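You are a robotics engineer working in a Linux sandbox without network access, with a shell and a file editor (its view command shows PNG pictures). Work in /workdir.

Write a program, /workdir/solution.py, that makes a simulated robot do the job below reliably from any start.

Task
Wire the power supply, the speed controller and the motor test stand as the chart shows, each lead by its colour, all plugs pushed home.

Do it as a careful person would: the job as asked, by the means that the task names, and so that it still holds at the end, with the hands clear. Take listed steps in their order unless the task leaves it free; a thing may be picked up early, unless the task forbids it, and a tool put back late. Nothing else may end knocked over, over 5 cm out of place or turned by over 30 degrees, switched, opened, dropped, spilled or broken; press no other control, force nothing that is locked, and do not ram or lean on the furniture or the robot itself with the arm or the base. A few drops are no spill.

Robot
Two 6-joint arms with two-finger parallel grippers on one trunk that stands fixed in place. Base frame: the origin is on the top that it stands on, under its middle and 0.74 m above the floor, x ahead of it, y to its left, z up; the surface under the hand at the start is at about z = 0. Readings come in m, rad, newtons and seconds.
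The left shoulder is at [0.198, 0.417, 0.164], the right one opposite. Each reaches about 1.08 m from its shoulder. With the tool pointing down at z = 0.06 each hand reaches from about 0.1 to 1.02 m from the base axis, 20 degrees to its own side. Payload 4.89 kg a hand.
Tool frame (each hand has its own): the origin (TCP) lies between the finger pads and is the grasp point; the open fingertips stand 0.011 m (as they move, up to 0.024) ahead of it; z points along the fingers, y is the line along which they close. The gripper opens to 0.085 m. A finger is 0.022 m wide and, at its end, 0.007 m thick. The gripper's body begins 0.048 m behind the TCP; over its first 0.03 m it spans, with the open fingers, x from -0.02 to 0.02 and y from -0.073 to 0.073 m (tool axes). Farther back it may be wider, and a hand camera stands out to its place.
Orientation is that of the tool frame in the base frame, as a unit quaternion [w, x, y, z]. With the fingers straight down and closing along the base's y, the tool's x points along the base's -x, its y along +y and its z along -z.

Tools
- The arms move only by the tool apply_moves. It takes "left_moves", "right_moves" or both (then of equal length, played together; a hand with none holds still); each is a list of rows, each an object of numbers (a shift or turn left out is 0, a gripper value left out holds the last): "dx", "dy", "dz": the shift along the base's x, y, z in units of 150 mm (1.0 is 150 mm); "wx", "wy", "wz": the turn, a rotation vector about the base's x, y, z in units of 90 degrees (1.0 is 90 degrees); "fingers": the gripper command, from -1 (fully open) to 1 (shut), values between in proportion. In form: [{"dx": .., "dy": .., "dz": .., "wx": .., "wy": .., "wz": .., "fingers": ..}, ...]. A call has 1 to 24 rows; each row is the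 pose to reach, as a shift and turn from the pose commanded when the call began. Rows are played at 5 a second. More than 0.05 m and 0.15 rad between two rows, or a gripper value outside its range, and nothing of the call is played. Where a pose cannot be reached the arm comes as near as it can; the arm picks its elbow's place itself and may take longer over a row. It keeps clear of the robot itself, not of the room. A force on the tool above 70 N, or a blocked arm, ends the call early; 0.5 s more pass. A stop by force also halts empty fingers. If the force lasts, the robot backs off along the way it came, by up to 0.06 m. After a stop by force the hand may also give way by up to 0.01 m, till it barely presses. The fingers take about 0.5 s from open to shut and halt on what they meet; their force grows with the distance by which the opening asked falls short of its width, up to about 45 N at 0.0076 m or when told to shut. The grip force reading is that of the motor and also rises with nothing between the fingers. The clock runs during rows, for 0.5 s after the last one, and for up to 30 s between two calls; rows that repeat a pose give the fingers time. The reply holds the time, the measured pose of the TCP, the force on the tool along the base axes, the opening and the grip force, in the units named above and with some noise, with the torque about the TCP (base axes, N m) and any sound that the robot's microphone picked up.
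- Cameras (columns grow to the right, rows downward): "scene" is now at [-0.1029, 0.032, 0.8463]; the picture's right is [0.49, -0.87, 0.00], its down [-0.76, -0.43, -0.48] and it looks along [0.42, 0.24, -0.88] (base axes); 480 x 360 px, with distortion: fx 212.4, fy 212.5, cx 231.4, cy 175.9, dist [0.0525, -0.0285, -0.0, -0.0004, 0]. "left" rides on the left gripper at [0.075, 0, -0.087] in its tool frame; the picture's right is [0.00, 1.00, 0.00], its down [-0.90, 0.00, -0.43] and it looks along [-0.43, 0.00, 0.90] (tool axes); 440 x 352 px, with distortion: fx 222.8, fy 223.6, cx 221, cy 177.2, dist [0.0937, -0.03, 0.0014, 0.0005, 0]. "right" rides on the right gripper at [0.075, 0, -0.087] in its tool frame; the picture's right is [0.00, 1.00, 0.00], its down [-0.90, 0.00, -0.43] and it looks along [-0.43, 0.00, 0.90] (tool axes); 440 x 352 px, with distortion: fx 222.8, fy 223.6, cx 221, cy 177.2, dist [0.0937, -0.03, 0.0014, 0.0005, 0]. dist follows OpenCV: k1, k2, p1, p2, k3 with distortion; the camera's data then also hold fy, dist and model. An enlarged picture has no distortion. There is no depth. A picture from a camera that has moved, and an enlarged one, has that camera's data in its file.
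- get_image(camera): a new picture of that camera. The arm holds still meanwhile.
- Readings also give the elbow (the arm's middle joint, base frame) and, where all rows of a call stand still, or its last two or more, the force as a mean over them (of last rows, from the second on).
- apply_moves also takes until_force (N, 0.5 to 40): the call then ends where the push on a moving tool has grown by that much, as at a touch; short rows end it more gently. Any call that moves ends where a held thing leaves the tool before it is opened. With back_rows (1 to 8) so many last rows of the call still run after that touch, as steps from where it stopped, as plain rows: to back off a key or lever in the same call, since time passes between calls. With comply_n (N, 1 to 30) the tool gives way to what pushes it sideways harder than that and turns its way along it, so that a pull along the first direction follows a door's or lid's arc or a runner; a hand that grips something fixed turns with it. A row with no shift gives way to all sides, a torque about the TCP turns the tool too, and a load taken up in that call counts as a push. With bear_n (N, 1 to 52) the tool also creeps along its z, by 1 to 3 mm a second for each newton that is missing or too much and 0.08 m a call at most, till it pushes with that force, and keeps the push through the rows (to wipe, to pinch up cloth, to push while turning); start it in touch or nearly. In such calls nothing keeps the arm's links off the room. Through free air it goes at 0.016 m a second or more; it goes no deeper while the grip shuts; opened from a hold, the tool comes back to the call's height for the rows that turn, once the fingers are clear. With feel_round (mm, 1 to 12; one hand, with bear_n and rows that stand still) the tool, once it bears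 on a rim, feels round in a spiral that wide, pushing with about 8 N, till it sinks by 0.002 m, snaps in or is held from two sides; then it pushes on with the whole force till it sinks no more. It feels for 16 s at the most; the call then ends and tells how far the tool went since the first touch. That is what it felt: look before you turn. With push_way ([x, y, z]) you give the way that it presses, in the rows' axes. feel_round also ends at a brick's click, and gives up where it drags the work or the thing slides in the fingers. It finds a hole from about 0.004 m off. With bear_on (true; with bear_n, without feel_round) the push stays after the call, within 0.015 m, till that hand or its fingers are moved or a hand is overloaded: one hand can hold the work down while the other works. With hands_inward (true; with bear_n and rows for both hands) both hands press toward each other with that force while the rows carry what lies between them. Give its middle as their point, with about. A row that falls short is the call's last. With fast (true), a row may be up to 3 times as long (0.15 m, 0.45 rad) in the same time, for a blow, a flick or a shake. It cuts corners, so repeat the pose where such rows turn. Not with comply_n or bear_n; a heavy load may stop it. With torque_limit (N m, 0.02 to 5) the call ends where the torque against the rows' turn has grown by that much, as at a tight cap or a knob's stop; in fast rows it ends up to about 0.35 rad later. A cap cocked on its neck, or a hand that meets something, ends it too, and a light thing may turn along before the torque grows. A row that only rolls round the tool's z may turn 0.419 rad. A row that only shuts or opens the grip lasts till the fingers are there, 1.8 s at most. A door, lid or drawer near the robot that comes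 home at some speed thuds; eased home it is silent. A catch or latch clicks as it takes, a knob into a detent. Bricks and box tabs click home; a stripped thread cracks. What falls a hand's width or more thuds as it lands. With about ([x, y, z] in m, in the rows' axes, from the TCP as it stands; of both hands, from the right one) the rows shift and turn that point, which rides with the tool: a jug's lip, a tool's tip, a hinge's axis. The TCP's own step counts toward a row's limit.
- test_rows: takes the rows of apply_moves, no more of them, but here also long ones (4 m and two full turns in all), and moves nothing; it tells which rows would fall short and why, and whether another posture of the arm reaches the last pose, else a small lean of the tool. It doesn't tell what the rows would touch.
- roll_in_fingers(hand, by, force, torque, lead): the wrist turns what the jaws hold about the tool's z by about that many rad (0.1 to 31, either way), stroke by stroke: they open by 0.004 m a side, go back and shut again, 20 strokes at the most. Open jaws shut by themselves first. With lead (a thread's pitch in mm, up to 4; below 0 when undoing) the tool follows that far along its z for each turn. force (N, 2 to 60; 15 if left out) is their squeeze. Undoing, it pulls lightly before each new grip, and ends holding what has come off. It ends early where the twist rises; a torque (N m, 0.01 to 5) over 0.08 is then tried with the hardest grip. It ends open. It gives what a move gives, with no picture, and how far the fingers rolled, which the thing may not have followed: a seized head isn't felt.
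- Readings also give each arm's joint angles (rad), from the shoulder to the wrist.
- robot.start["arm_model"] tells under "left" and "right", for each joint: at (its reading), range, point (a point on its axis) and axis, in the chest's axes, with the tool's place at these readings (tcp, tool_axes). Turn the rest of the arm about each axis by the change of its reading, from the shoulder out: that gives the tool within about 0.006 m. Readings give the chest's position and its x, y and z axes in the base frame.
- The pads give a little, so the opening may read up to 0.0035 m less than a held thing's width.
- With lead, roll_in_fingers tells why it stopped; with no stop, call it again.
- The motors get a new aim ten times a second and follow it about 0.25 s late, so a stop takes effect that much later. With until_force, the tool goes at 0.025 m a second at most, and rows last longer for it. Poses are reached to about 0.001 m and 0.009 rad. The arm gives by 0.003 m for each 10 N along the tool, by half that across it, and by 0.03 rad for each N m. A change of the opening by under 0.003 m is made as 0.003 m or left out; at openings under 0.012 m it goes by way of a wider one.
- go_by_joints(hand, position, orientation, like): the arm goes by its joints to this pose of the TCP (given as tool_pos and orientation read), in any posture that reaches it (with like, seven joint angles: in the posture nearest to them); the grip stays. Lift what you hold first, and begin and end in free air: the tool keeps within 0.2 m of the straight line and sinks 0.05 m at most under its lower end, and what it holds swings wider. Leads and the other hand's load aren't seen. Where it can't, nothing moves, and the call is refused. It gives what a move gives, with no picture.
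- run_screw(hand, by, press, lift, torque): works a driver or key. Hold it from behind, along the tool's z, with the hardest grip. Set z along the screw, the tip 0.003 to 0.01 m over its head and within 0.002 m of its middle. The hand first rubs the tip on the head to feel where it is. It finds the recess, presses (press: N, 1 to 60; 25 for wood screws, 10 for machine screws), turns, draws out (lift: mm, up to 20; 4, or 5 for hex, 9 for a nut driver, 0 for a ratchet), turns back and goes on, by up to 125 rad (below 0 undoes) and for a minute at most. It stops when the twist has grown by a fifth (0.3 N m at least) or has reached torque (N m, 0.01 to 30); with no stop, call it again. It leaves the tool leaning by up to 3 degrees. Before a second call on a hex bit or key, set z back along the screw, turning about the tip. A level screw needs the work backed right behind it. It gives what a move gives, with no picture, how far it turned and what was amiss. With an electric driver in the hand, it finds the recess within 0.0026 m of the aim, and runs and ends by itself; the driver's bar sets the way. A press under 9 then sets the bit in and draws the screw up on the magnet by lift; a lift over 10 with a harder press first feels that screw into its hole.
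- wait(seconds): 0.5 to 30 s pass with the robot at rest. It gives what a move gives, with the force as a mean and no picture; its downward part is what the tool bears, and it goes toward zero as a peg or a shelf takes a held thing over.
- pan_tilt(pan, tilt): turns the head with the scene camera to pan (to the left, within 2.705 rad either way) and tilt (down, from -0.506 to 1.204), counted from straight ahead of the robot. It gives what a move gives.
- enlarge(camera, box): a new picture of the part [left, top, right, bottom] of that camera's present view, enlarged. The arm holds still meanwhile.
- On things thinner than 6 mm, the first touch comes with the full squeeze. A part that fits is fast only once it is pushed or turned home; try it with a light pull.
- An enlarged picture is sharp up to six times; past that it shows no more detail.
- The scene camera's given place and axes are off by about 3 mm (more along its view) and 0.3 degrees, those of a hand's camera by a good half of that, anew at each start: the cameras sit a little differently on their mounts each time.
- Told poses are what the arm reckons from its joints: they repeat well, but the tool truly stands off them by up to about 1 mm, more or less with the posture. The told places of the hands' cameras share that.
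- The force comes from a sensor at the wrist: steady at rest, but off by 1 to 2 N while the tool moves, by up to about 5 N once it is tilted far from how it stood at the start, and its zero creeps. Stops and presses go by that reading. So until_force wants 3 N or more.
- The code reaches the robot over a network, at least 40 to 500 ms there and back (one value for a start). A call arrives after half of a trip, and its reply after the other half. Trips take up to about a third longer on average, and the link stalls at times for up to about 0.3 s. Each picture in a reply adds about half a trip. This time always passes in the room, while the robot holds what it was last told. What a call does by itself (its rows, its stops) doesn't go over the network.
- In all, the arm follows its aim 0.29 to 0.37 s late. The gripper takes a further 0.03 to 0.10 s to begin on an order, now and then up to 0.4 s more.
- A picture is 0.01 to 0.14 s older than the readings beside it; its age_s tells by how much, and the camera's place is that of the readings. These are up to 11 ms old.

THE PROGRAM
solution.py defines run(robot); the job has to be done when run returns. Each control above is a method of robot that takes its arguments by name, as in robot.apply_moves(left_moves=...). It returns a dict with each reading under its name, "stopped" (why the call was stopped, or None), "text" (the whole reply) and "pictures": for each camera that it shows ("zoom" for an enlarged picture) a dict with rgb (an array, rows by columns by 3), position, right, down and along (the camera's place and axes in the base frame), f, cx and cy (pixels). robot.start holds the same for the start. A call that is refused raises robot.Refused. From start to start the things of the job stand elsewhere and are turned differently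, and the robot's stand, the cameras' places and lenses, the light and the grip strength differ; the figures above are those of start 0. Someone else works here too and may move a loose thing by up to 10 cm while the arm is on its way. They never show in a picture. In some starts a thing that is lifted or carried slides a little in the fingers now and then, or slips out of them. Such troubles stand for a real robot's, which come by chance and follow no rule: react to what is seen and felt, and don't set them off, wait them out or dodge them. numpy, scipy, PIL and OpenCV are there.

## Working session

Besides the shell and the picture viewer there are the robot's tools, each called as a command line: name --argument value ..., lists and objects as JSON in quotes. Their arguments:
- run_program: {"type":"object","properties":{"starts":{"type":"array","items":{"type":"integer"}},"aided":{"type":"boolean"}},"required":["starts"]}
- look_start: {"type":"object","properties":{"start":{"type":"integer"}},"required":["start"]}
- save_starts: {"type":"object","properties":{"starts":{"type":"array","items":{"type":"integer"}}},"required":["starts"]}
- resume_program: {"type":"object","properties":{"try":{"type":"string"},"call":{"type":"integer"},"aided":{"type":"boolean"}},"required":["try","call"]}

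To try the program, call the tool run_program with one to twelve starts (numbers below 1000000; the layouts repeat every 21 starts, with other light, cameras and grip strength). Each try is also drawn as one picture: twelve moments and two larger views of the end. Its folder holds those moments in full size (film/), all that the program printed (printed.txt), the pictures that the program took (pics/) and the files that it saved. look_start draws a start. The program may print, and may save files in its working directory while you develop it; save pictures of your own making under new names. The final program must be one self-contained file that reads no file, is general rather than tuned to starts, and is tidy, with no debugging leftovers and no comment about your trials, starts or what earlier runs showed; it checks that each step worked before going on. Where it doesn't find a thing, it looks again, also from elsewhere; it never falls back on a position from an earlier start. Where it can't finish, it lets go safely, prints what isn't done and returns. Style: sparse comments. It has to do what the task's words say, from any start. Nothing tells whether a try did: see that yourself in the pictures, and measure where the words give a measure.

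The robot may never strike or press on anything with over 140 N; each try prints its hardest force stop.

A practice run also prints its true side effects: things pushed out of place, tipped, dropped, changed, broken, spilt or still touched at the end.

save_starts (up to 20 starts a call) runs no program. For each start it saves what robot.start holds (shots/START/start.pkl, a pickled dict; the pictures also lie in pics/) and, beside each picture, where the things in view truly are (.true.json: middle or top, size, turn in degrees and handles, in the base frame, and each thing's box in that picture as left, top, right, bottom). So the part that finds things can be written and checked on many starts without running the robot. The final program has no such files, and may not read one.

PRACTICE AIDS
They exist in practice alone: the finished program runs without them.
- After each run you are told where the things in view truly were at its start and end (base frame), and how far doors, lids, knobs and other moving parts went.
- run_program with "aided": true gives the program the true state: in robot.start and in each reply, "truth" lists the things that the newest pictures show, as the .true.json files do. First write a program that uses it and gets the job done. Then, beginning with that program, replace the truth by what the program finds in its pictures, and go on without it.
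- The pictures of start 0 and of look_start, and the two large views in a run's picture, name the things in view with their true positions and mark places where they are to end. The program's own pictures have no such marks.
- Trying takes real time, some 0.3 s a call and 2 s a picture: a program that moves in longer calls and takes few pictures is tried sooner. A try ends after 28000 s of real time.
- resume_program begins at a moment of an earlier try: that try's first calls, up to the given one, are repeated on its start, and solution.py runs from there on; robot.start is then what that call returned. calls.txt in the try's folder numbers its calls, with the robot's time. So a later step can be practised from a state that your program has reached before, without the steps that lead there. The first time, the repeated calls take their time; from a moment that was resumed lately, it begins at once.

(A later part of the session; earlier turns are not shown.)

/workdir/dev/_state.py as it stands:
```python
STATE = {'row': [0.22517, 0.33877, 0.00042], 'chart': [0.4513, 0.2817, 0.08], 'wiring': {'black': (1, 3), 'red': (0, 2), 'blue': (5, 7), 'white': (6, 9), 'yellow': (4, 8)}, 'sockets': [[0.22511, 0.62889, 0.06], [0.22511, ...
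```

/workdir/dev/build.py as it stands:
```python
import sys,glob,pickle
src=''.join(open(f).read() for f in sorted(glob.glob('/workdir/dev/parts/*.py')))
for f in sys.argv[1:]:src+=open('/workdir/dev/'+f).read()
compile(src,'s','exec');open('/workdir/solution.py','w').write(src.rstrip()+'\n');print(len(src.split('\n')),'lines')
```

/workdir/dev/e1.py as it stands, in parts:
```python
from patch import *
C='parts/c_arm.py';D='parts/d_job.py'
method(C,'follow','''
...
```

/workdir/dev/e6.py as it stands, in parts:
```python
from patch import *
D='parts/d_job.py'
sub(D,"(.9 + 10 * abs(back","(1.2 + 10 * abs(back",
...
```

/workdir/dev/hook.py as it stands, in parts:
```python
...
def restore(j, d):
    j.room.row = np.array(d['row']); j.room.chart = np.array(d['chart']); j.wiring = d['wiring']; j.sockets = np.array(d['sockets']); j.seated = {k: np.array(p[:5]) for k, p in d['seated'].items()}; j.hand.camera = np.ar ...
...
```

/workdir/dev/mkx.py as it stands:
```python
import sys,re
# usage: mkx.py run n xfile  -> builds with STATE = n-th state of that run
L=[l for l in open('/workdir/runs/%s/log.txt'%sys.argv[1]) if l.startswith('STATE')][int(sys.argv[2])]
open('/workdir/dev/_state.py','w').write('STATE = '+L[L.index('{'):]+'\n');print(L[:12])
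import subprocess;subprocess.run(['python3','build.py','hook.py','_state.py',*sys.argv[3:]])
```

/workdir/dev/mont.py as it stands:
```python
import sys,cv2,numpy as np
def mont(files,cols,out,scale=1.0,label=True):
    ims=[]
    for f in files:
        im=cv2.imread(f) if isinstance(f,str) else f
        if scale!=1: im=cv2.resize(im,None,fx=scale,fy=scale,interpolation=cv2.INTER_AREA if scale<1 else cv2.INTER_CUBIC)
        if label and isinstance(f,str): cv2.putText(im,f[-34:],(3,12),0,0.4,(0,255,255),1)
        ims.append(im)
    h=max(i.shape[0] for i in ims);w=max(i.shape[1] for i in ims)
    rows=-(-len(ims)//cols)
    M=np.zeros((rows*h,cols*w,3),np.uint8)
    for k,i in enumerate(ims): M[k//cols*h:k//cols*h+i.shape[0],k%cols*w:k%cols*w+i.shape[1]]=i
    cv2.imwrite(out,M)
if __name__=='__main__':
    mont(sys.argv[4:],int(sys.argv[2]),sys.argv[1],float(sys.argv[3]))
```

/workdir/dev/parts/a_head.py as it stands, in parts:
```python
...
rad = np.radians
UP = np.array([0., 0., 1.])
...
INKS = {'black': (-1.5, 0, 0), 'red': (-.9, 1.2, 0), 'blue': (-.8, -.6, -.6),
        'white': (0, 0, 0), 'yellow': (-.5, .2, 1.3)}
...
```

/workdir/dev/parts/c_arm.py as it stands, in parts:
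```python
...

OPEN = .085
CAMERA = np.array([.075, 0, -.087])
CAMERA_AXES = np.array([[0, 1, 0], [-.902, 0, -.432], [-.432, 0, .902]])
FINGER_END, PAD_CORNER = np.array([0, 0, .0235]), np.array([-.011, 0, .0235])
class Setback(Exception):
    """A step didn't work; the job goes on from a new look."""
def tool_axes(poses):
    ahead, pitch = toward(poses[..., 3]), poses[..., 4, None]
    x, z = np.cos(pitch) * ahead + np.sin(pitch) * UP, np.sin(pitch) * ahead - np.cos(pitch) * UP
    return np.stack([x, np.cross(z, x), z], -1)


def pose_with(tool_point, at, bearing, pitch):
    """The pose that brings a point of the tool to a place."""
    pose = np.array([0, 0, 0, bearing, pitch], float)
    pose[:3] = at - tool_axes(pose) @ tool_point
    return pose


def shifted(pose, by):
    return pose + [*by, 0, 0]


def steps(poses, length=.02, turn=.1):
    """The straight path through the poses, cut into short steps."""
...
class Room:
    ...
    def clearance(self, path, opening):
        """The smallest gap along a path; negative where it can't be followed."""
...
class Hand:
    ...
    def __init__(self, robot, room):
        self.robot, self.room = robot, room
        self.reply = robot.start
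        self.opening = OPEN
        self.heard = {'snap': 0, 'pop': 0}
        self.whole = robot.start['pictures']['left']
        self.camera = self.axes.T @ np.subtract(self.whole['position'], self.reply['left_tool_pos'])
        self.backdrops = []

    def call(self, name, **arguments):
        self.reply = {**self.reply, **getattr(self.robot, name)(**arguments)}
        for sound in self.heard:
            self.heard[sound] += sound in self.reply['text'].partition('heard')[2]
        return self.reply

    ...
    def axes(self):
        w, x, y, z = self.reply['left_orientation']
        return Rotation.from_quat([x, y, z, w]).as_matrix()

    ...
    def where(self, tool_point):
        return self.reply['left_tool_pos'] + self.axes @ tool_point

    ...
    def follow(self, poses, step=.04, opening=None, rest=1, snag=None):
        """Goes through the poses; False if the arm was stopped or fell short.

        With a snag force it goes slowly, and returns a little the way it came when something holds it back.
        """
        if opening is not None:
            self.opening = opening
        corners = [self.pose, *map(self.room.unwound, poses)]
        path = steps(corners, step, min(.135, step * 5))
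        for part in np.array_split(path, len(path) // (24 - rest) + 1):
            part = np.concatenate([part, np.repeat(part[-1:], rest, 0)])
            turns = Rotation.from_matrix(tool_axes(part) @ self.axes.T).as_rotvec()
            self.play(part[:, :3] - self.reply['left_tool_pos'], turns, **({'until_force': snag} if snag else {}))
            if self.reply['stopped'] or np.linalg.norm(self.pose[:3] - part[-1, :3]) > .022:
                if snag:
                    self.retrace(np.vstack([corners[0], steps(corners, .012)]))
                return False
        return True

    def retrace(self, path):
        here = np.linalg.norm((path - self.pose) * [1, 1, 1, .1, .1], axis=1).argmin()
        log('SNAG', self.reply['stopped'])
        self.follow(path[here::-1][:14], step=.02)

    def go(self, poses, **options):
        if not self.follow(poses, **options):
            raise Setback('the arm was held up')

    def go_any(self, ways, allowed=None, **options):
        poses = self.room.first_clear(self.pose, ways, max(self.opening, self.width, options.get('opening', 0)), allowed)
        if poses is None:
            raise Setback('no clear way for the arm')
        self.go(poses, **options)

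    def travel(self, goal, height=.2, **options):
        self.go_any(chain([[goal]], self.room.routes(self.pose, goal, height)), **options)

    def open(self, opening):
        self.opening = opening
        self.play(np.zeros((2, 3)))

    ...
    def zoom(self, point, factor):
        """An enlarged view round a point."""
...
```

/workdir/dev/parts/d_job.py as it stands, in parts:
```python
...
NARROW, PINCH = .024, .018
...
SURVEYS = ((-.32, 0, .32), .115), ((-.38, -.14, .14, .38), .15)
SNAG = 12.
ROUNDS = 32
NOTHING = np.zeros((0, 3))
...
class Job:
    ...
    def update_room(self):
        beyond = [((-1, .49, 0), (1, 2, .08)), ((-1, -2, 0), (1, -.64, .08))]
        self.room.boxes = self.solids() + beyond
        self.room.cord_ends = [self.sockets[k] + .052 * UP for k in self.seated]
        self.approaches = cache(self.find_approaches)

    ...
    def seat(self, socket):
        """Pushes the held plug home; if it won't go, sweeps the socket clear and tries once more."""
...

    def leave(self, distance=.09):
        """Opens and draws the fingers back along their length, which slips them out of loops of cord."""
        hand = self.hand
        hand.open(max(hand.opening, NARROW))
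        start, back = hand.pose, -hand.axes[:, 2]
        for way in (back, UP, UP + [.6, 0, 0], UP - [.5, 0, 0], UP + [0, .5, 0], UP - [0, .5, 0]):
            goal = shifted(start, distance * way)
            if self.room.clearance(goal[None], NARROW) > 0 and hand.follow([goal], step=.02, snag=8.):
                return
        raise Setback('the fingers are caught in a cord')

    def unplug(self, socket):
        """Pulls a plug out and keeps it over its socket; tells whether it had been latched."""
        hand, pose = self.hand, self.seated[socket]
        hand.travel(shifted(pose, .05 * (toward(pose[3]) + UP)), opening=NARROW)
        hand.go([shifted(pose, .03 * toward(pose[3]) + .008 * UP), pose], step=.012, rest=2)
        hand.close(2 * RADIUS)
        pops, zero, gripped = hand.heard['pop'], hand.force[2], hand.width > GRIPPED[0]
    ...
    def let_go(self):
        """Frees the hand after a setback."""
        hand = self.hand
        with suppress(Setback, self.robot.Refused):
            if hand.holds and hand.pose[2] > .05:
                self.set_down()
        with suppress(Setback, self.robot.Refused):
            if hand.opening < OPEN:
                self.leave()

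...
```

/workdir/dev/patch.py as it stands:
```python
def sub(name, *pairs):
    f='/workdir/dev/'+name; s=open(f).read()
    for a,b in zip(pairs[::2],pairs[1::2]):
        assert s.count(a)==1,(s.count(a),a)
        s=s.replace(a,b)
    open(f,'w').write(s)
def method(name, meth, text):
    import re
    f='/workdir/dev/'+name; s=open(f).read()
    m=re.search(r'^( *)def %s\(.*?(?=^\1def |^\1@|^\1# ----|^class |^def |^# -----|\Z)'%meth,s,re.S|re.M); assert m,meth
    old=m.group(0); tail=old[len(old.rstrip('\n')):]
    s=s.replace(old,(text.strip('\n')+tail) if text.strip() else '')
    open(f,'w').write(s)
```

```bash
cd /workdir/dev; cut -c1-170 ../runs/036_start78/log.txt; python3 mont.py m1.png 3 1 $(ls ../runs/036_start78/pics/*zoom.png)
```

```text
  1 run get_image 5s 
  2 run mv0 52s t777.3 p[0.2453 0.5805 0.0929] 360/-46 j6 2.56 F[-0.2 -1.4  3.2] T[ 0.16 -0.37 -0.11] w0.0236 g0  
  3 run mv4 29s t780.6 p[0.2765 0.5811 0.1162] 360/-45 j6 2.59 F[-1.1 -1.3  2.6] T[ 0.12 -0.34 -0.09] w0.0236 g0  
  4 side
0.012350065795485907
  5 run mv7 20s t784.0 p[0.2824 0.5814 0.1058] 360/-75 j6 2.96 F[-2.1 -0.9  5.2] T[ 0.13 -0.83 -0.09] w0.0236 g0  
  6 side
  7 run mv3 12s t787.0 p[0.3018 0.5805 0.111 ] 360/-75 j6 2.96 F[-3.  -0.9  5. ] T[ 0.1  -0.75 -0.05] w0.0236 g0  
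  8 side
  9 run mv3 12s t790.0 p[0.3214 0.5818 0.1159] 360/-75 j6 2.98 F[-1.2 -0.1  4.6] T[ 0.12 -0.78 -0.08] w0.0236 g0  
 10 side
 11 run mv3 5s t793.3 p[0.3504 0.5815 0.1241] 360/-75 j6 2.99 F[-1.3 -0.4  4.7] T[ 0.12 -0.78 -0.13] w0.0236 g0  
 12 side
```

View /workdir/dev/m1.png

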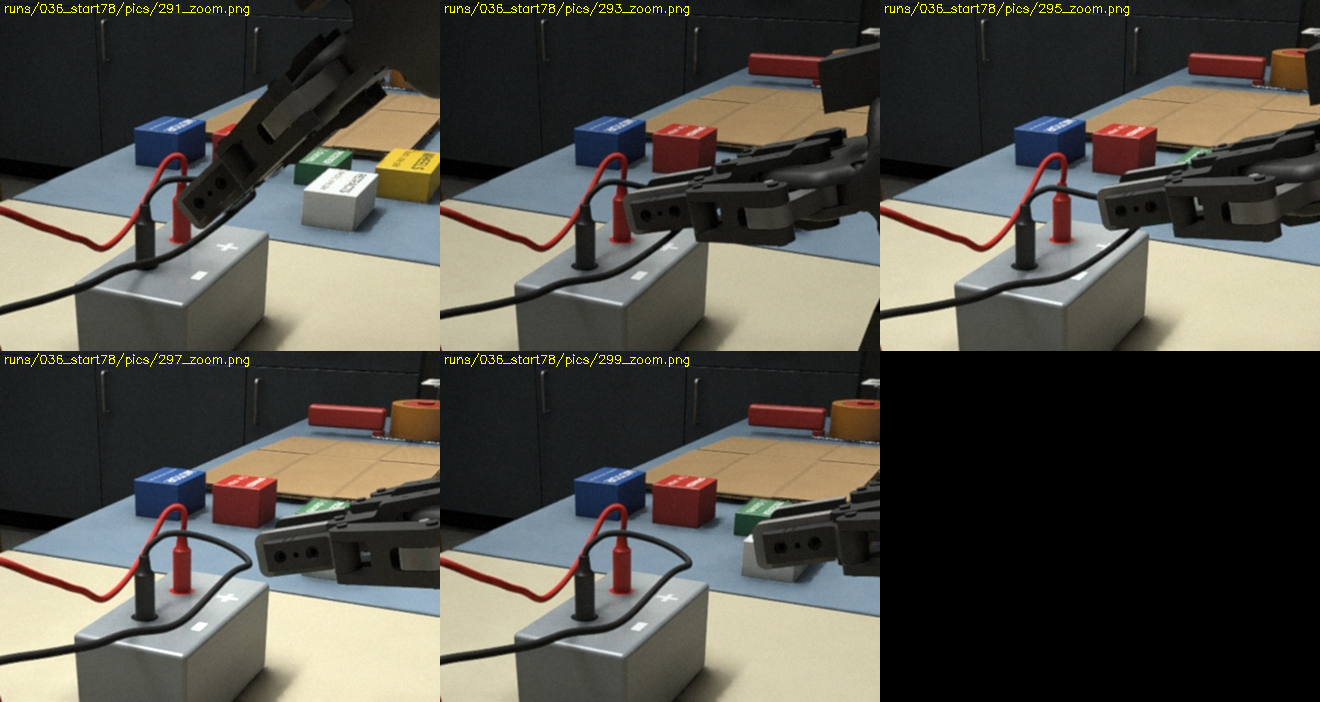

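```bash
cd /workdir/dev; cat > e7.py <<'E'
from patch import *
A,D='parts/c_arm.py','parts/d_job.py'
sub(D,"SNAG = 12.\n","")
sub(A,"OPEN = .085\n","OPEN = .085\nSNAG = 12.\n",
"        self.opening = OPEN\n        self.heard","        self.opening = OPEN\n        self.wary = False\n        self.heard",
'''        With a snag force it goes slowly, and returns a little the way it came when something holds it back.
        """
''','''        With a snag force, and after any stop, it goes slowly and returns a little when something holds it back.
        """
        snag = snag or self.wary * SNAG
''',
'''                if snag:
                    self.retrace(np.vstack([corners[0], steps(corners, .012)]))
                return False
''','''                self.wary = False
                if snag:
                    self.retrace(np.vstack([corners[0], steps(corners, .012)]))
                self.wary = True
                return False
''',
'''        self.go(poses, **options)

    def travel''','''        self.go(poses, **options)
        self.wary = False

    def travel''')
method(D,'leave','''
    def leave(self, distance=.09):
        """Opens and draws the fingers back along their length; a loop of cord slips off once they lean along its pull."""
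        hand = self.hand
        hand.open(max(hand.opening, NARROW))
        start, back = hand.pose, -hand.axes[:, 2]
        leant = [pose_with(FINGER_END, hand.where(FINGER_END) + .04 * back, start[3], pitch)
                 for pitch in np.copysign(rad([75, 60, 0]), start[4])]
        straight = [[shifted(start, distance * way)]
                    for way in (back, UP, UP + [.6, 0, 0], UP - [.5, 0, 0], UP + [0, .5, 0], UP - [0, .5, 0])]
        bent = [[shifted(start, .04 * back), pose, shifted(pose, -.07 * tool_axes(pose)[:, 2])] for pose in leant]
        for way in straight[:1] + bent + straight[1:]:
            if self.room.clearance(np.array(way[-2:]), hand.opening) > 0 and hand.follow(way, step=.02, snag=8.):
                hand.wary = False
                return
        raise Setback('the fingers are caught in a cord')
''')
sub(D,"            if hand.opening < OPEN:\n","            if hand.opening < OPEN or hand.wary:\n")
E
python3 e7.py; cat > x10.py <<'E'
def run(robot):
    j=Job(robot);restore(j,STATE);j.cords={c:NOTHING for c in INKS}
    h=j.hand;h.opening=NARROW;h.whole=h.call('get_image',camera='left')['pictures']['left']
    j.seated[1]=h.pose;j.update_room()
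    j.leave()
    h.zoom(j.sockets[1],2)
E
python3 mkx.py 033_start78 15 x10.py
```

```text
1477 lines
STATE2 228 {
```

resume_program --try "033_start78" --call 239

```text
start 78: the program ran to its end; ended at 789 s after 6 calls; force stops 0; side effects: none; picture: runs/037_start78/film.png
truly, at the start (base frame, m): red test lead middle [0.394, 0.055, 0.003]; red banana plug middle [0.356, 0.225, 0.006], turned 14.0 degrees; red banana plug middle [0.432, -0.115, 0.006], turned 16.0 degrees; black test lead middle [0.316, 0.581, 0.003]; black banana plug middle [0.328, 0.755, 0.006], turned -3.0 degrees; black banana plug middle [0.303, 0.408, 0.006], turned -2.0 degrees; yellow test lead middle [0.316, 0.128, 0.003]; yellow banana plug middle [0.312, 0.302, 0.006], turned 2.0 degrees; yellow banana plug middle [0.32, -0.046, 0.006], turned 177.0 degrees; blue test lead middle [0.404, 0.263, 0.003]; blue banana plug middle [0.406, 0.437, 0.006], turned 1.0 degrees; blue banana plug middle [0.404, 0.089, 0.006], turned 2.0 degrees; white test lead middle [0.387, 0.497, 0.003]; white banana plug middle [0.389, 0.671, 0.006], turned 1.0 degrees; white banana plug middle [0.386, 0.323, 0.006], turned 2.0 degrees; wiring chart middle [0.548, 0.291, 0.133], turned -85.0 degrees
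truly, at the end (base frame, m): red test lead middle [0.223, 0.522, 0.101]; red banana plug middle [0.225, 0.44, 0.046], turned -178.0 degrees; red banana plug middle [0.225, 0.63, 0.07], turned -113.0 degrees; black test lead middle [0.256, 0.515, 0.092]; black banana plug middle [0.225, 0.58, 0.07], turned -9.0 degrees; yellow test lead middle [0.309, 0.123, 0.003]; yellow banana plug middle [0.328, 0.296, 0.006], turned -10.0 degrees; yellow banana plug middle [0.323, -0.048, 0.006], turned -169.0 degrees; blue test lead middle [0.184, 0.183, 0.096]; blue banana plug middle [0.225, 0.11, 0.046], turned -177.0 degrees; blue banana plug middle [0.225, 0.285, 0.046], turned 93.0 degrees; white test lead middle [0.206, 0.14, 0.098]; white banana plug middle [0.225, 0.02, 0.046], turned -104.0 degrees; white banana plug middle [0.225, 0.24, 0.046], turned 10.0 degrees; wiring chart middle [0.548, 0.291, 0.133], turned -85.0 degrees; retract box middle [0.255, 0.905, 0.016], turned -90.0 degrees
```

```bash
cd /workdir/dev; cut -c1-170 ../runs/037_start78/log.txt
```

```text
  1 run get_image 5s 
  2 leave<run mv2 15s t773.6 p[0.2453 0.5805 0.0929] 360/-46 j6 2.56 F[-0.5 -1.3  3.3] T[ 0.15 -0.4  -0.09] w0.0236 g0  
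  3 leave<run mv6 32s t778.2 p[0.2975 0.5806 0.1371] 360/-46 j6 2.62 F[-2.3 -2.   2.4] T[ 0.11 -0.33 -0.05] w0.0236 g0 stopped in row 5 (left hand): the force on the tool
SNAG stopped in row 5 (left hand): the force on the tool changed by as much as was asked; the commanded pose now lies on the row's line, as far along as the tool got
  4 leave<run mv8 21s t781.0 p[0.2459 0.5816 0.0927] 360/-46 j6 2.55 F[ 0.4 -0.6  3.8] T[ 0.16 -0.4  -0.09] w0.0236 g0  
  5 leave<run mv10 29s t787.4 p[0.3382 0.5806 0.1505] 360/-60 j6 2.83 F[-0.9 -0.7  3.6] T[ 0.14 -0.56 -0.15] w0.0236 g0  
  6 run enlarge 4s 
```

```bash
cd /workdir/dev; cat > x11.py <<'E'
def run(robot):
    j=Job(robot);restore(j,STATE);j.cords={c:NOTHING for c in INKS}
    h=j.hand;h.opening=0;h.whole=h.call('get_image',camera='left')['pictures']['left']
    j.colour='black'
    j.seat(1)
    h.zoom(j.sockets[1],2)
E
python3 mkx.py 033_start67 0 x11.py
```

```text
1477 lines
STATE 14 {'r
```

resume_program --try "033_start67" --call 29

```text
start 67: the program ran to its end; ended at 173 s after 36 calls; force stops 0; side effects: none; picture: runs/038_start67/film.png
truly, at the start (base frame, m): red test lead middle [0.415, 0.159, 0.003]; red banana plug middle [0.415, 0.332, 0.006], turned 1.0 degrees; red banana plug middle [0.414, -0.015, 0.006], turned 120.0 degrees; black test lead middle [0.377, 0.62, 0.003]; black banana plug middle [0.428, 0.786, 0.006], turned -15.0 degrees; yellow test lead middle [0.324, 0.158, 0.003]; blue test lead middle [0.396, 0.364, 0.003]; blue banana plug middle [0.382, 0.536, 0.006], turned 11.0 degrees; blue banana plug middle [0.406, 0.191, 0.006], turned 82.0 degrees; white test lead middle [0.376, 0.619, 0.003]; white banana plug middle [0.385, 0.792, 0.006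], turned -2.0 degrees; retract box middle [0.255, 1.005, 0.016], turned -90.0 degrees; receiver box middle [0.205, 1.12, 0.012], turned -90.0 degrees; spinner box middle [0.115, 1.12, 0.021], turned -90.0 degrees; wheel box middle [0.295, 1.12, 0.015], turned -90.0 degrees; motor box middle [0.025, 1.12, 0.02], turned -90.0 degrees
truly, at the end (base frame, m): red test lead middle [0.415, 0.159, 0.003]; red banana plug middle [0.415, 0.332, 0.006], turned 1.0 degrees; red banana plug middle [0.414, -0.015, 0.006], turned 120.0 degrees; black test lead middle [0.231, 0.628, 0.045]; black banana plug middle [0.225, 0.68, 0.07], turned 10.0 degrees; yellow test lead middle [0.324, 0.158, 0.003]; yellow banana plug middle [0.331, 0.332, 0.006], turned -1.0 degrees; yellow banana plug middle [0.317, -0.016, 0.006], turned 173.0 degrees; blue test lead middle [0.397, 0.363, 0.003]; blue banana plug middle [0.406, 0.191, 0.006], turned 140.0 degrees; white test lead middle [0.375, 0.617, 0.003]; white banana plug middle [0.386, 0.792, 0.006], turned -6.0 degrees; white banana plug middle [0.368, 0.442, 0.006], turned 3.0 degrees; retract box middle [0.255, 1.005, 0.016], turned -90.0 degrees; wiring chart middle [0.55, 0.339, 0.133], turned -95.0 degrees
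```

```bash
cd /workdir/dev; cut -c1-170 ../runs/038_start67/log.txt; python3 mont.py m1.png 4 .8 $(ls ../runs/038_start67/pics/*zoom.png)
```

```text
  1 run get_image 3s 
  2 sight<seat enlarge 2s 
      held [-1.6 -0.4  7.6  1.5] 0.76 ring [0.  0.5 1.2] 0.6
SWEEP supply - [-1.      0.0004  0.    ] [-0.054  0.     0.   ]
  3 sweep<seat mv23 55s t87.4 p[0.2438 0.6798 0.1191] 360/-45 j6 2.37 F[ 0.4  2.7 -3. ] T[-0.28  0.33  0.25] w0.0118 g24  
  4 sight<seat enlarge 2s 
      held [-1.2  0.1  9.1  0.4] 0.77 ring [-0.  -0.1  1.1] 0.67
SWEEP supply - [-0.0004 -1.      0.    ] [-0.    -0.054  0.   ]
  5 sweep<seat mv22 62s t98.0 p[0.2448 0.6797 0.1196] 360/-45 j6 2.37 F[ 0.6  2.3 -3.8] T[-0.24  0.42  0.22] w0.0118 g25  
  6 sight<seat enlarge 2s 
      held [-1.4 -0.4  8.6  0.8] 0.81 ring [0.  0.  1.1] 0.71
  7 enter<seat mv6 12s t101.4 p[0.2417 0.6804 0.1101] 360/-39 j6 2.27 F[ 0.7  3.  -2.7] T[-0.33  0.32  0.25] w0.0118 g25  
  8 enter<seat mv5 8s t103.3 p[0.242  0.6801 0.1007] 360/-39 j6 2.28 F[0.5 1.6 1.9] T[-0.36  0.39  0.25] w0.0118 g24  
      tip [ 0.1  0.1 -6.2] depth 0.0
  9 push<seat mv5 8s t105.3 p[0.2416 0.6801 0.0944] 360/-39 j6 2.28 F[-2.3 -0.6 14.6] T[-0.41  0.53  0.3 ] w0.0118 g25  
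 10 push<seat mv5 7s t107.3 p[0.2414 0.6804 0.0932] 360/-39 j6 2.28 F[-3.8 -2.  21.5] T[-0.43  0.53  0.29] w0.0122 g24  
 11 push<seat mv5 10s t109.3 p[0.2416 0.6806 0.0917] 360/-40 j6 2.29 F[-3.7 -2.  24.5] T[-0.57  0.67  0.31] w0.0122 g26  
 12 push<seat mv5 10s t111.2 p[0.2422 0.6804 0.0881] 360/-40 j6 2.29 F[-2.9 -2.3 24.4] T[-0.58  0.85  0.31] w0.0122 g26  
      tip [ -0.4   0.2 -18.5] False
 13 shove<seat mv2 11s t113.6 p[0.2422 0.6804 0.0885] 360/-40 j6 2.29 F[ 1.   2.7 -2.7] T[-0.29  0.35  0.23] w0.0179 g0  
 14 shove<seat mv3 4s t115.2 p[0.2414 0.6803 0.0953] 360/-38 j6 2.27 F[ 1.3  2.9 -2.8] T[-0.32  0.39  0.23] w0.0179 g0  
 15 shove<seat mv8 5s t117.8 p[0.234  0.6808 0.1144] 360/-20 j6 2.00 F[ 0.6  1.9 -2.5] T[-0.25  0.19  0.07] w0.0179 g0  
 16 shove<seat mv5 9s t120.1 p[0.234  0.6809 0.1154] 360/-20 j6 2.00 F[ 0.3  1.9 -1.6] T[-0.25  0.11  0.08] w0.0068 g38  
 17 push<shove mv5 11s t122.1 p[0.2346 0.6814 0.1148] 360/-21 j6 2.01 F[-2.7 -0.8 25.8] T[-0.42  0.33  0.12] w0.0072 g39  
 18 push<shove mv5 10s t124.0 p[0.2348 0.6814 0.1148] 360/-21 j6 2.01 F[-3.3 -2.  31.7] T[-0.42  0.4   0.12] w0.0072 g38  
 19 push<shove mv5 11s t126.1 p[0.2348 0.6814 0.1147] 360/-21 j6 2.01 F[-4.1 -3.8 37.3] T[-0.4   0.49  0.13] w0.0072 g39  
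 20 push<shove mv5 11s t128.1 p[0.2349 0.6814 0.1147] 360/-21 j6 2.02 F[-5.3 -4.7 43. ] T[-0.47  0.53  0.16] w0.0072 g38  
      shoved 3.9 False
 21 leave<seat mv2 12s t130.9 p[0.2347 0.681  0.1149] 360/-21 j6 2.02 F[ 0.1  2.  -1.9] T[-0.26  0.1   0.09] w0.0239 g0  
 22 leave<seat mv6 8s t135.7 p[0.2663 0.6797 0.1822] 360/-20 j6 2.09 F[-0.1  2.2 -1.8] T[-0.29  0.07  0.09] w0.0239 g0  
 23 unplug<seat mv5 3s t137.7 p[0.2945 0.6803 0.1404] 360/-45 j6 2.45 F[ 0.3  2.5 -3.3] T[-0.26  0.35  0.23] w0.0239 g0  
 24 unplug<seat mv9 6s t140.5 p[0.2442 0.6803 0.0902] 360/-45 j6 2.37 F[ 1.7  3.5 -3.1] T[-0.35  0.5   0.33] w0.0239 g0  
 25 unplug<seat mv5 7s t142.7 p[0.2443 0.6803 0.0902] 360/-45 j6 2.37 F[ 1.3  3.3 -2.8] T[-0.32  0.44  0.31] w0.0122 g39  
 26 unplug<seat mv10 12s t145.6 p[0.2449 0.6804 0.1207] 360/-45 j6 2.37 F[ 1.   2.9 -3.6] T[-0.3   0.45  0.25] w0.0122 g39  
 27 sight<seat enlarge 1s 
      held [-3.  -0.2  1.   1.1] 0.84 ring [-0.  -0.3  1. ] 0.71
SWEEP supply - [ 1.     -0.0004 -0.    ] [ 0.054 -0.     0.   ]
 28 sweep<seat mv21 47s t155.9 p[0.2439 0.6801 0.1192] 360/-45 j6 2.37 F[ 1.1  3.4 -3.5] T[-0.35  0.45  0.32] w0.0118 g39  
 29 sight<seat enlarge 1s 
      held [-2.8 -0.2  1.5  0.4] 0.83 ring [0.  0.  0.9] 0.71
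 30 enter<seat mv5 12s t158.9 p[0.245  0.6796 0.1064] 360/-45 j6 2.37 F[ 1.1  3.3 -2.9] T[-0.33  0.39  0.31] w0.0118 g39  
 31 enter<seat mv5 9s t160.9 p[0.2448 0.6799 0.0978] 360/-45 j6 2.37 F[-0.8  3.5  0.1] T[-0.3  0.5  0.3] w0.0118 g39  
      tip [-0.1 -0.  -5.5] depth 0.0
 32 push<seat mv5 7s t162.8 p[0.2447 0.6798 0.0868] 360/-45 j6 2.38 F[-2.5  5.1  8.3] T[-0.24  0.55  0.29] w0.0118 g38  heard: snap
 33 push<seat mv5 6s t164.8 p[0.2449 0.6799 0.0866] 360/-46 j6 2.38 F[-3.5 -0.2 22.3] T[-0.41  0.82  0.41] w0.0118 g40  
      tip [ -0.4   0.1 -16.5] True
 34 leave<seat mv2 6s t167.2 p[0.2449 0.6799 0.0866] 360/-46 j6 2.38 F[ 0.5  3.1 -3. ] T[-0.3   0.36  0.31] w0.0236 g0  
 35 leave<seat mv6 7s t171.9 p[0.3094 0.6788 0.1431] 360/-45 j6 2.48 F[ 0.5  2.8 -4. ] T[-0.29  0.46  0.24] w0.0236 g0  
 36 run enlarge 2s 
```

View /workdir/dev/m1.png

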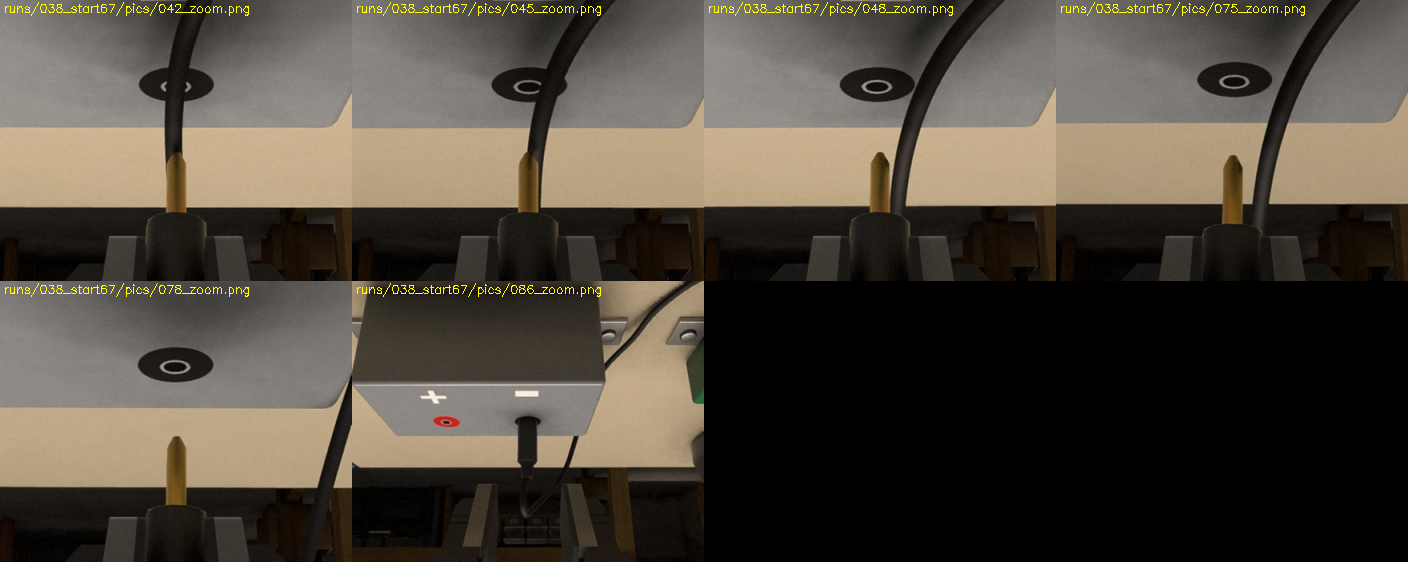

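```bash
cd /workdir/dev; wc -l parts/*; cat build.py; cat hook.py; ls; ls /workdir /workdir/runs 2>/dev/null | tail -30
```

```text
   77 parts/a_head.py
  283 parts/b_view.py
  264 parts/c_arm.py
  764 parts/d_job.py
 1388 total
import sys,glob,pickle
src=''.join(open(f).read() for f in sorted(glob.glob('/workdir/dev/parts/*.py')))
for f in sys.argv[1:]:src+=open('/workdir/dev/'+f).read()
compile(src,'s','exec');open('/workdir/solution.py','w').write(src.rstrip()+'\n');print(len(src.split('\n')),'lines')

# ======== dev hooks
import time, sys, pickle, traceback
np.set_printoptions(precision=4, suppress=True, linewidth=200)
LOG = open('log.txt', 'w')
def log(*a):
    print(*a, file=LOG, flush=True)
def brief(r):
    h = JOB.hand; p = h.pose
    extra = [l for l in r['text'].split('\n') if not l.startswith(('left_', 'right_', 'chest', 'clock', 'head', 'left joints', 'right joints', 'truth'))]
    return 't%.1f p%s %.0f/%.0f j6 %.2f F%s T%s w%.4f g%.0f %s %s' % (r['clock'], p[:3], np.degrees(p[3]), np.degrees(p[4]), r['left_joint angles'][6], np.round(r['left_wrist_force'], 1), np.round(r['left_wrist_torque'], 2), r['left_gripper_width'], r['left_grasp_force'], r['stopped'] or '', ' '.join(extra)[:200])
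NC = [0]
_call = Hand.call
def call(self, name, **kw):
    t = time.time(); r = _call(self, name, **kw); NC[0] += 1
    f = sys._getframe(1); names = []
    while f and len(names) < 2:
        if isinstance(f.f_locals.get('self'), Job) or f.f_code.co_name == 'run': names.append(f.f_code.co_name)
        f = f.f_back
    log('%3d %s %s %.0fs' % (NC[0], '<'.join(names), name if name != 'apply_moves' else 'mv%d' % len(kw.get('left_moves', [])), time.time() - t), brief(r) if name not in ('get_image', 'enlarge') else '')
    return r
Hand.call = call
_init = Job.__init__
def init(self, robot):
    global JOB
    st = robot.start
    if 'arm_model' not in st: st['arm_model'] = {'left': {'point': [[.06, .42, 0]]}}
    if 'left' not in (st.get('pictures') or {}): st['pictures'] = {'left': dict(rgb=np.zeros((352, 440, 3)), f=222.8, cx=221., cy=177., position=st['left_tool_pos'])}
    _init(self, robot); JOB = self
Job.__init__ = init
def scene(P=None, k=2.):
    pic = JOB.robot.start['pictures'].get('scene')
    if pic is None: pic = JOB.robot.get_image(camera='scene')['pictures']['scene']; NC[0] += 1
    if P is None: P = JOB.hand.pose[:3] * [1, 1, .5]
    q = np.array([pic[a] for a in ('right', 'down', 'along')]) @ (np.array(P) - pic['position'])
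    u = np.clip(pic['f'] * q[0] / q[2] + pic['cx'], 240 / k, 480 - 240 / k); v = np.clip(pic['f'] * q[1] / q[2] + pic['cy'], 180 / k, 360 - 180 / k)
    JOB.robot.enlarge(camera='scene', box=[int(u - 240 / k), int(v - 180 / k), int(u + 240 / k), int(v + 180 / k)]); NC[0] += 1
    log('%3d scene' % NC[0])
def save(tag=''):
    j = JOB
    log('STATE%s' % tag, NC[0], repr(dict(row=j.room.row.round(5).tolist(), chart=j.room.chart.round(4).tolist(), wiring={c: tuple(map(int, e)) for c, e in j.wiring.items()}, sockets=j.sockets.round(5).tolist(), seated={int(k): p.round(5).tolist() for k, p in j.seated.items()}, camera=j.hand.camera.round(5).tolist(), colour=j.colour, opening=float(j.hand.opening))))
def restore(j, d):
    j.room.row = np.array(d['row']); j.room.chart = np.array(d['chart']); j.wiring = d['wiring']; j.sockets = np.array(d['sockets']); j.seated = {k: np.array(p[:5]) for k, p in d['seated'].items()}; j.hand.camera = np.array(d['camera']); j.colour = d['colour']; j.hand.opening = d['opening']; j.update_room()
def watch(eye=(.5, -.22, .42), at=(.28, .4, .05)):
    r = JOB.hand.reply; q = r['right_orientation']; R0 = Rotation.from_quat([*q[1:], q[0]]).as_matrix(); d = np.subtract(at, eye)
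    pose = pose_with(CAMERA, np.array(eye), np.arctan2(d[1], d[0]), np.arctan2(np.hypot(*d[:2]), -d[2]) + rad(12))
    turn = Rotation.from_matrix(tool_axes(pose) @ R0.T).as_rotvec() / (np.pi / 2); sh = (pose[:3] - r['right_tool_pos']) / .15
    JOB.hand.call('apply_moves', right_moves=[dict(zip(('dx', 'dy', 'dz', 'wx', 'wy', 'wz'), map(float, np.r_[sh, turn] * k / 20))) for k in range(1, 21)])
def side(P=None, k=2.5):
    r = JOB.hand.reply; q = r['right_orientation']; R0 = Rotation.from_quat([*q[1:], q[0]]).as_matrix()
    if P is None: P = JOB.hand.pose[:3] * [1, 1, .6]
    l = CAMERA_AXES @ (R0.T @ (np.array(P) - r['right_tool_pos']) - CAMERA)
    u = np.clip(222.8 * l[0] / l[2] + 221, 220 / k, 440 - 220 / k); v = np.clip(222.8 * l[1] / l[2] + 177, 176 / k, 352 - 176 / k)
    r = JOB.robot.enlarge(camera='right', box=[int(u - 220 / k), int(v - 176 / k), int(u + 220 / k), int(v + 176 / k)]); NC[0] += 1
    log('%3d side' % NC[0]); return r
def report(j, colour, grasp):
    for c, P in j.plugs.items():
        for p in P: log('     ', c, p.front[:2], round(np.degrees(p.bearing)), round(p.score, 2), [round(float(g.cost), 2) for g in [j.grasp(p, j.other_leads(c))] if g])
    log('CHOSE', colour, grasp and (round(float(grasp.cost), 2), grasp.plug.front[:2], round(np.degrees(grasp.pose[3] - grasp.plug.bearing) % 360)))
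def truth(cam='left'):
    r = JOB.robot.get_image(camera=cam); NC[0] += 1; T = r.get('truth') or []
    if isinstance(T, dict): T = T.get('things', T.get(cam, []))
    log('%3d truth' % NC[0], [(t.get('centre'), t.get('yaw'), t.get('tilt')) for t in T if JOB.colour + ' banana' in str(t)])
def feasible(pose):
    h = JOB.hand; path = steps([h.pose, pose], .1, .5)
    turns = Rotation.from_matrix(tool_axes(path) @ h.axes.T).as_rotvec() / (np.pi / 2); sh = (path[:, :3] - h.pose[:3]) / .15
    NC[0] += 1
    return JOB.robot.test_rows(left_moves=[dict(zip(('dx', 'dy', 'dz', 'wx', 'wy', 'wz'), map(float, [*a, *b]))) for a, b in zip(sh, turns)])['text']
def leads(j):
    j.look_from(j.sockets[1:3].mean(0) + [.1, 0, .33], 25, .3)
    r = j.hand.call('get_image', camera='left'); T = r.get('truth') or []
    if isinstance(T, dict): T = T.get('things', T.get('left', []))
    for t in T:
        if 'lead' in str(t.get('name')) or 'plug' in str(t.get('name')): log('LEAD', t['name'], t['centre'], t.get('corners') if 'lead' in t['name'] else '')
_withdraw = Job.withdraw
def withdraw(self):
    _withdraw(self)
    if self.sockets is not None and self.robot.start.get('truth'):
        leads(self)
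Job.withdraw = withdraw
_state.py
base0.py
base1.py
build.py
cache.pkl
cam.py
chart.py
col.py
e1.py
e2.py
e3.py
e4.py
e5.py
e6.py
e7.py
geo.py
hits.py
hook.py
lands.py
lay.py
m1.png
m2.png
mkcache.py
mkx.py
mont.py
off.py
p1.py
p2.py
parts
parts_v1
parts_v2
parts_v3
parts_v4
parts_v5
parts_v6
parts_v7
patch.py
pic.py
seats.py
shoves.py
t3.py
t4.py
t_arm.py
t_cords.py
t_dbg.py
t_far.py
t_hold.py
t_mount.py
t_p2.py
t_pinch.py
t_plan.py
t_plug.py
t_row.py
t_stand.py
t_surv.py
tp_new.txt
tp_old.txt
turns.py
x1.py
x10.py
x11.py
x2.py
x3.py
x4.py
x5.py
x6.py
x7.py
x8.py
x9.py
031_start50
031_start53
031_start55
031_start60
031_start62
032_start63
032_start64
032_start65
032_start66
032_start69
032_start71
032_start72
032_start76
033_start67
033_start68
033_start70
033_start73
033_start74
033_start75
033_start77
033_start78
033_start79
033_start80
033_start81
033_start82
034_start78
035_start78
036_start78
037_start78
038_start67
```

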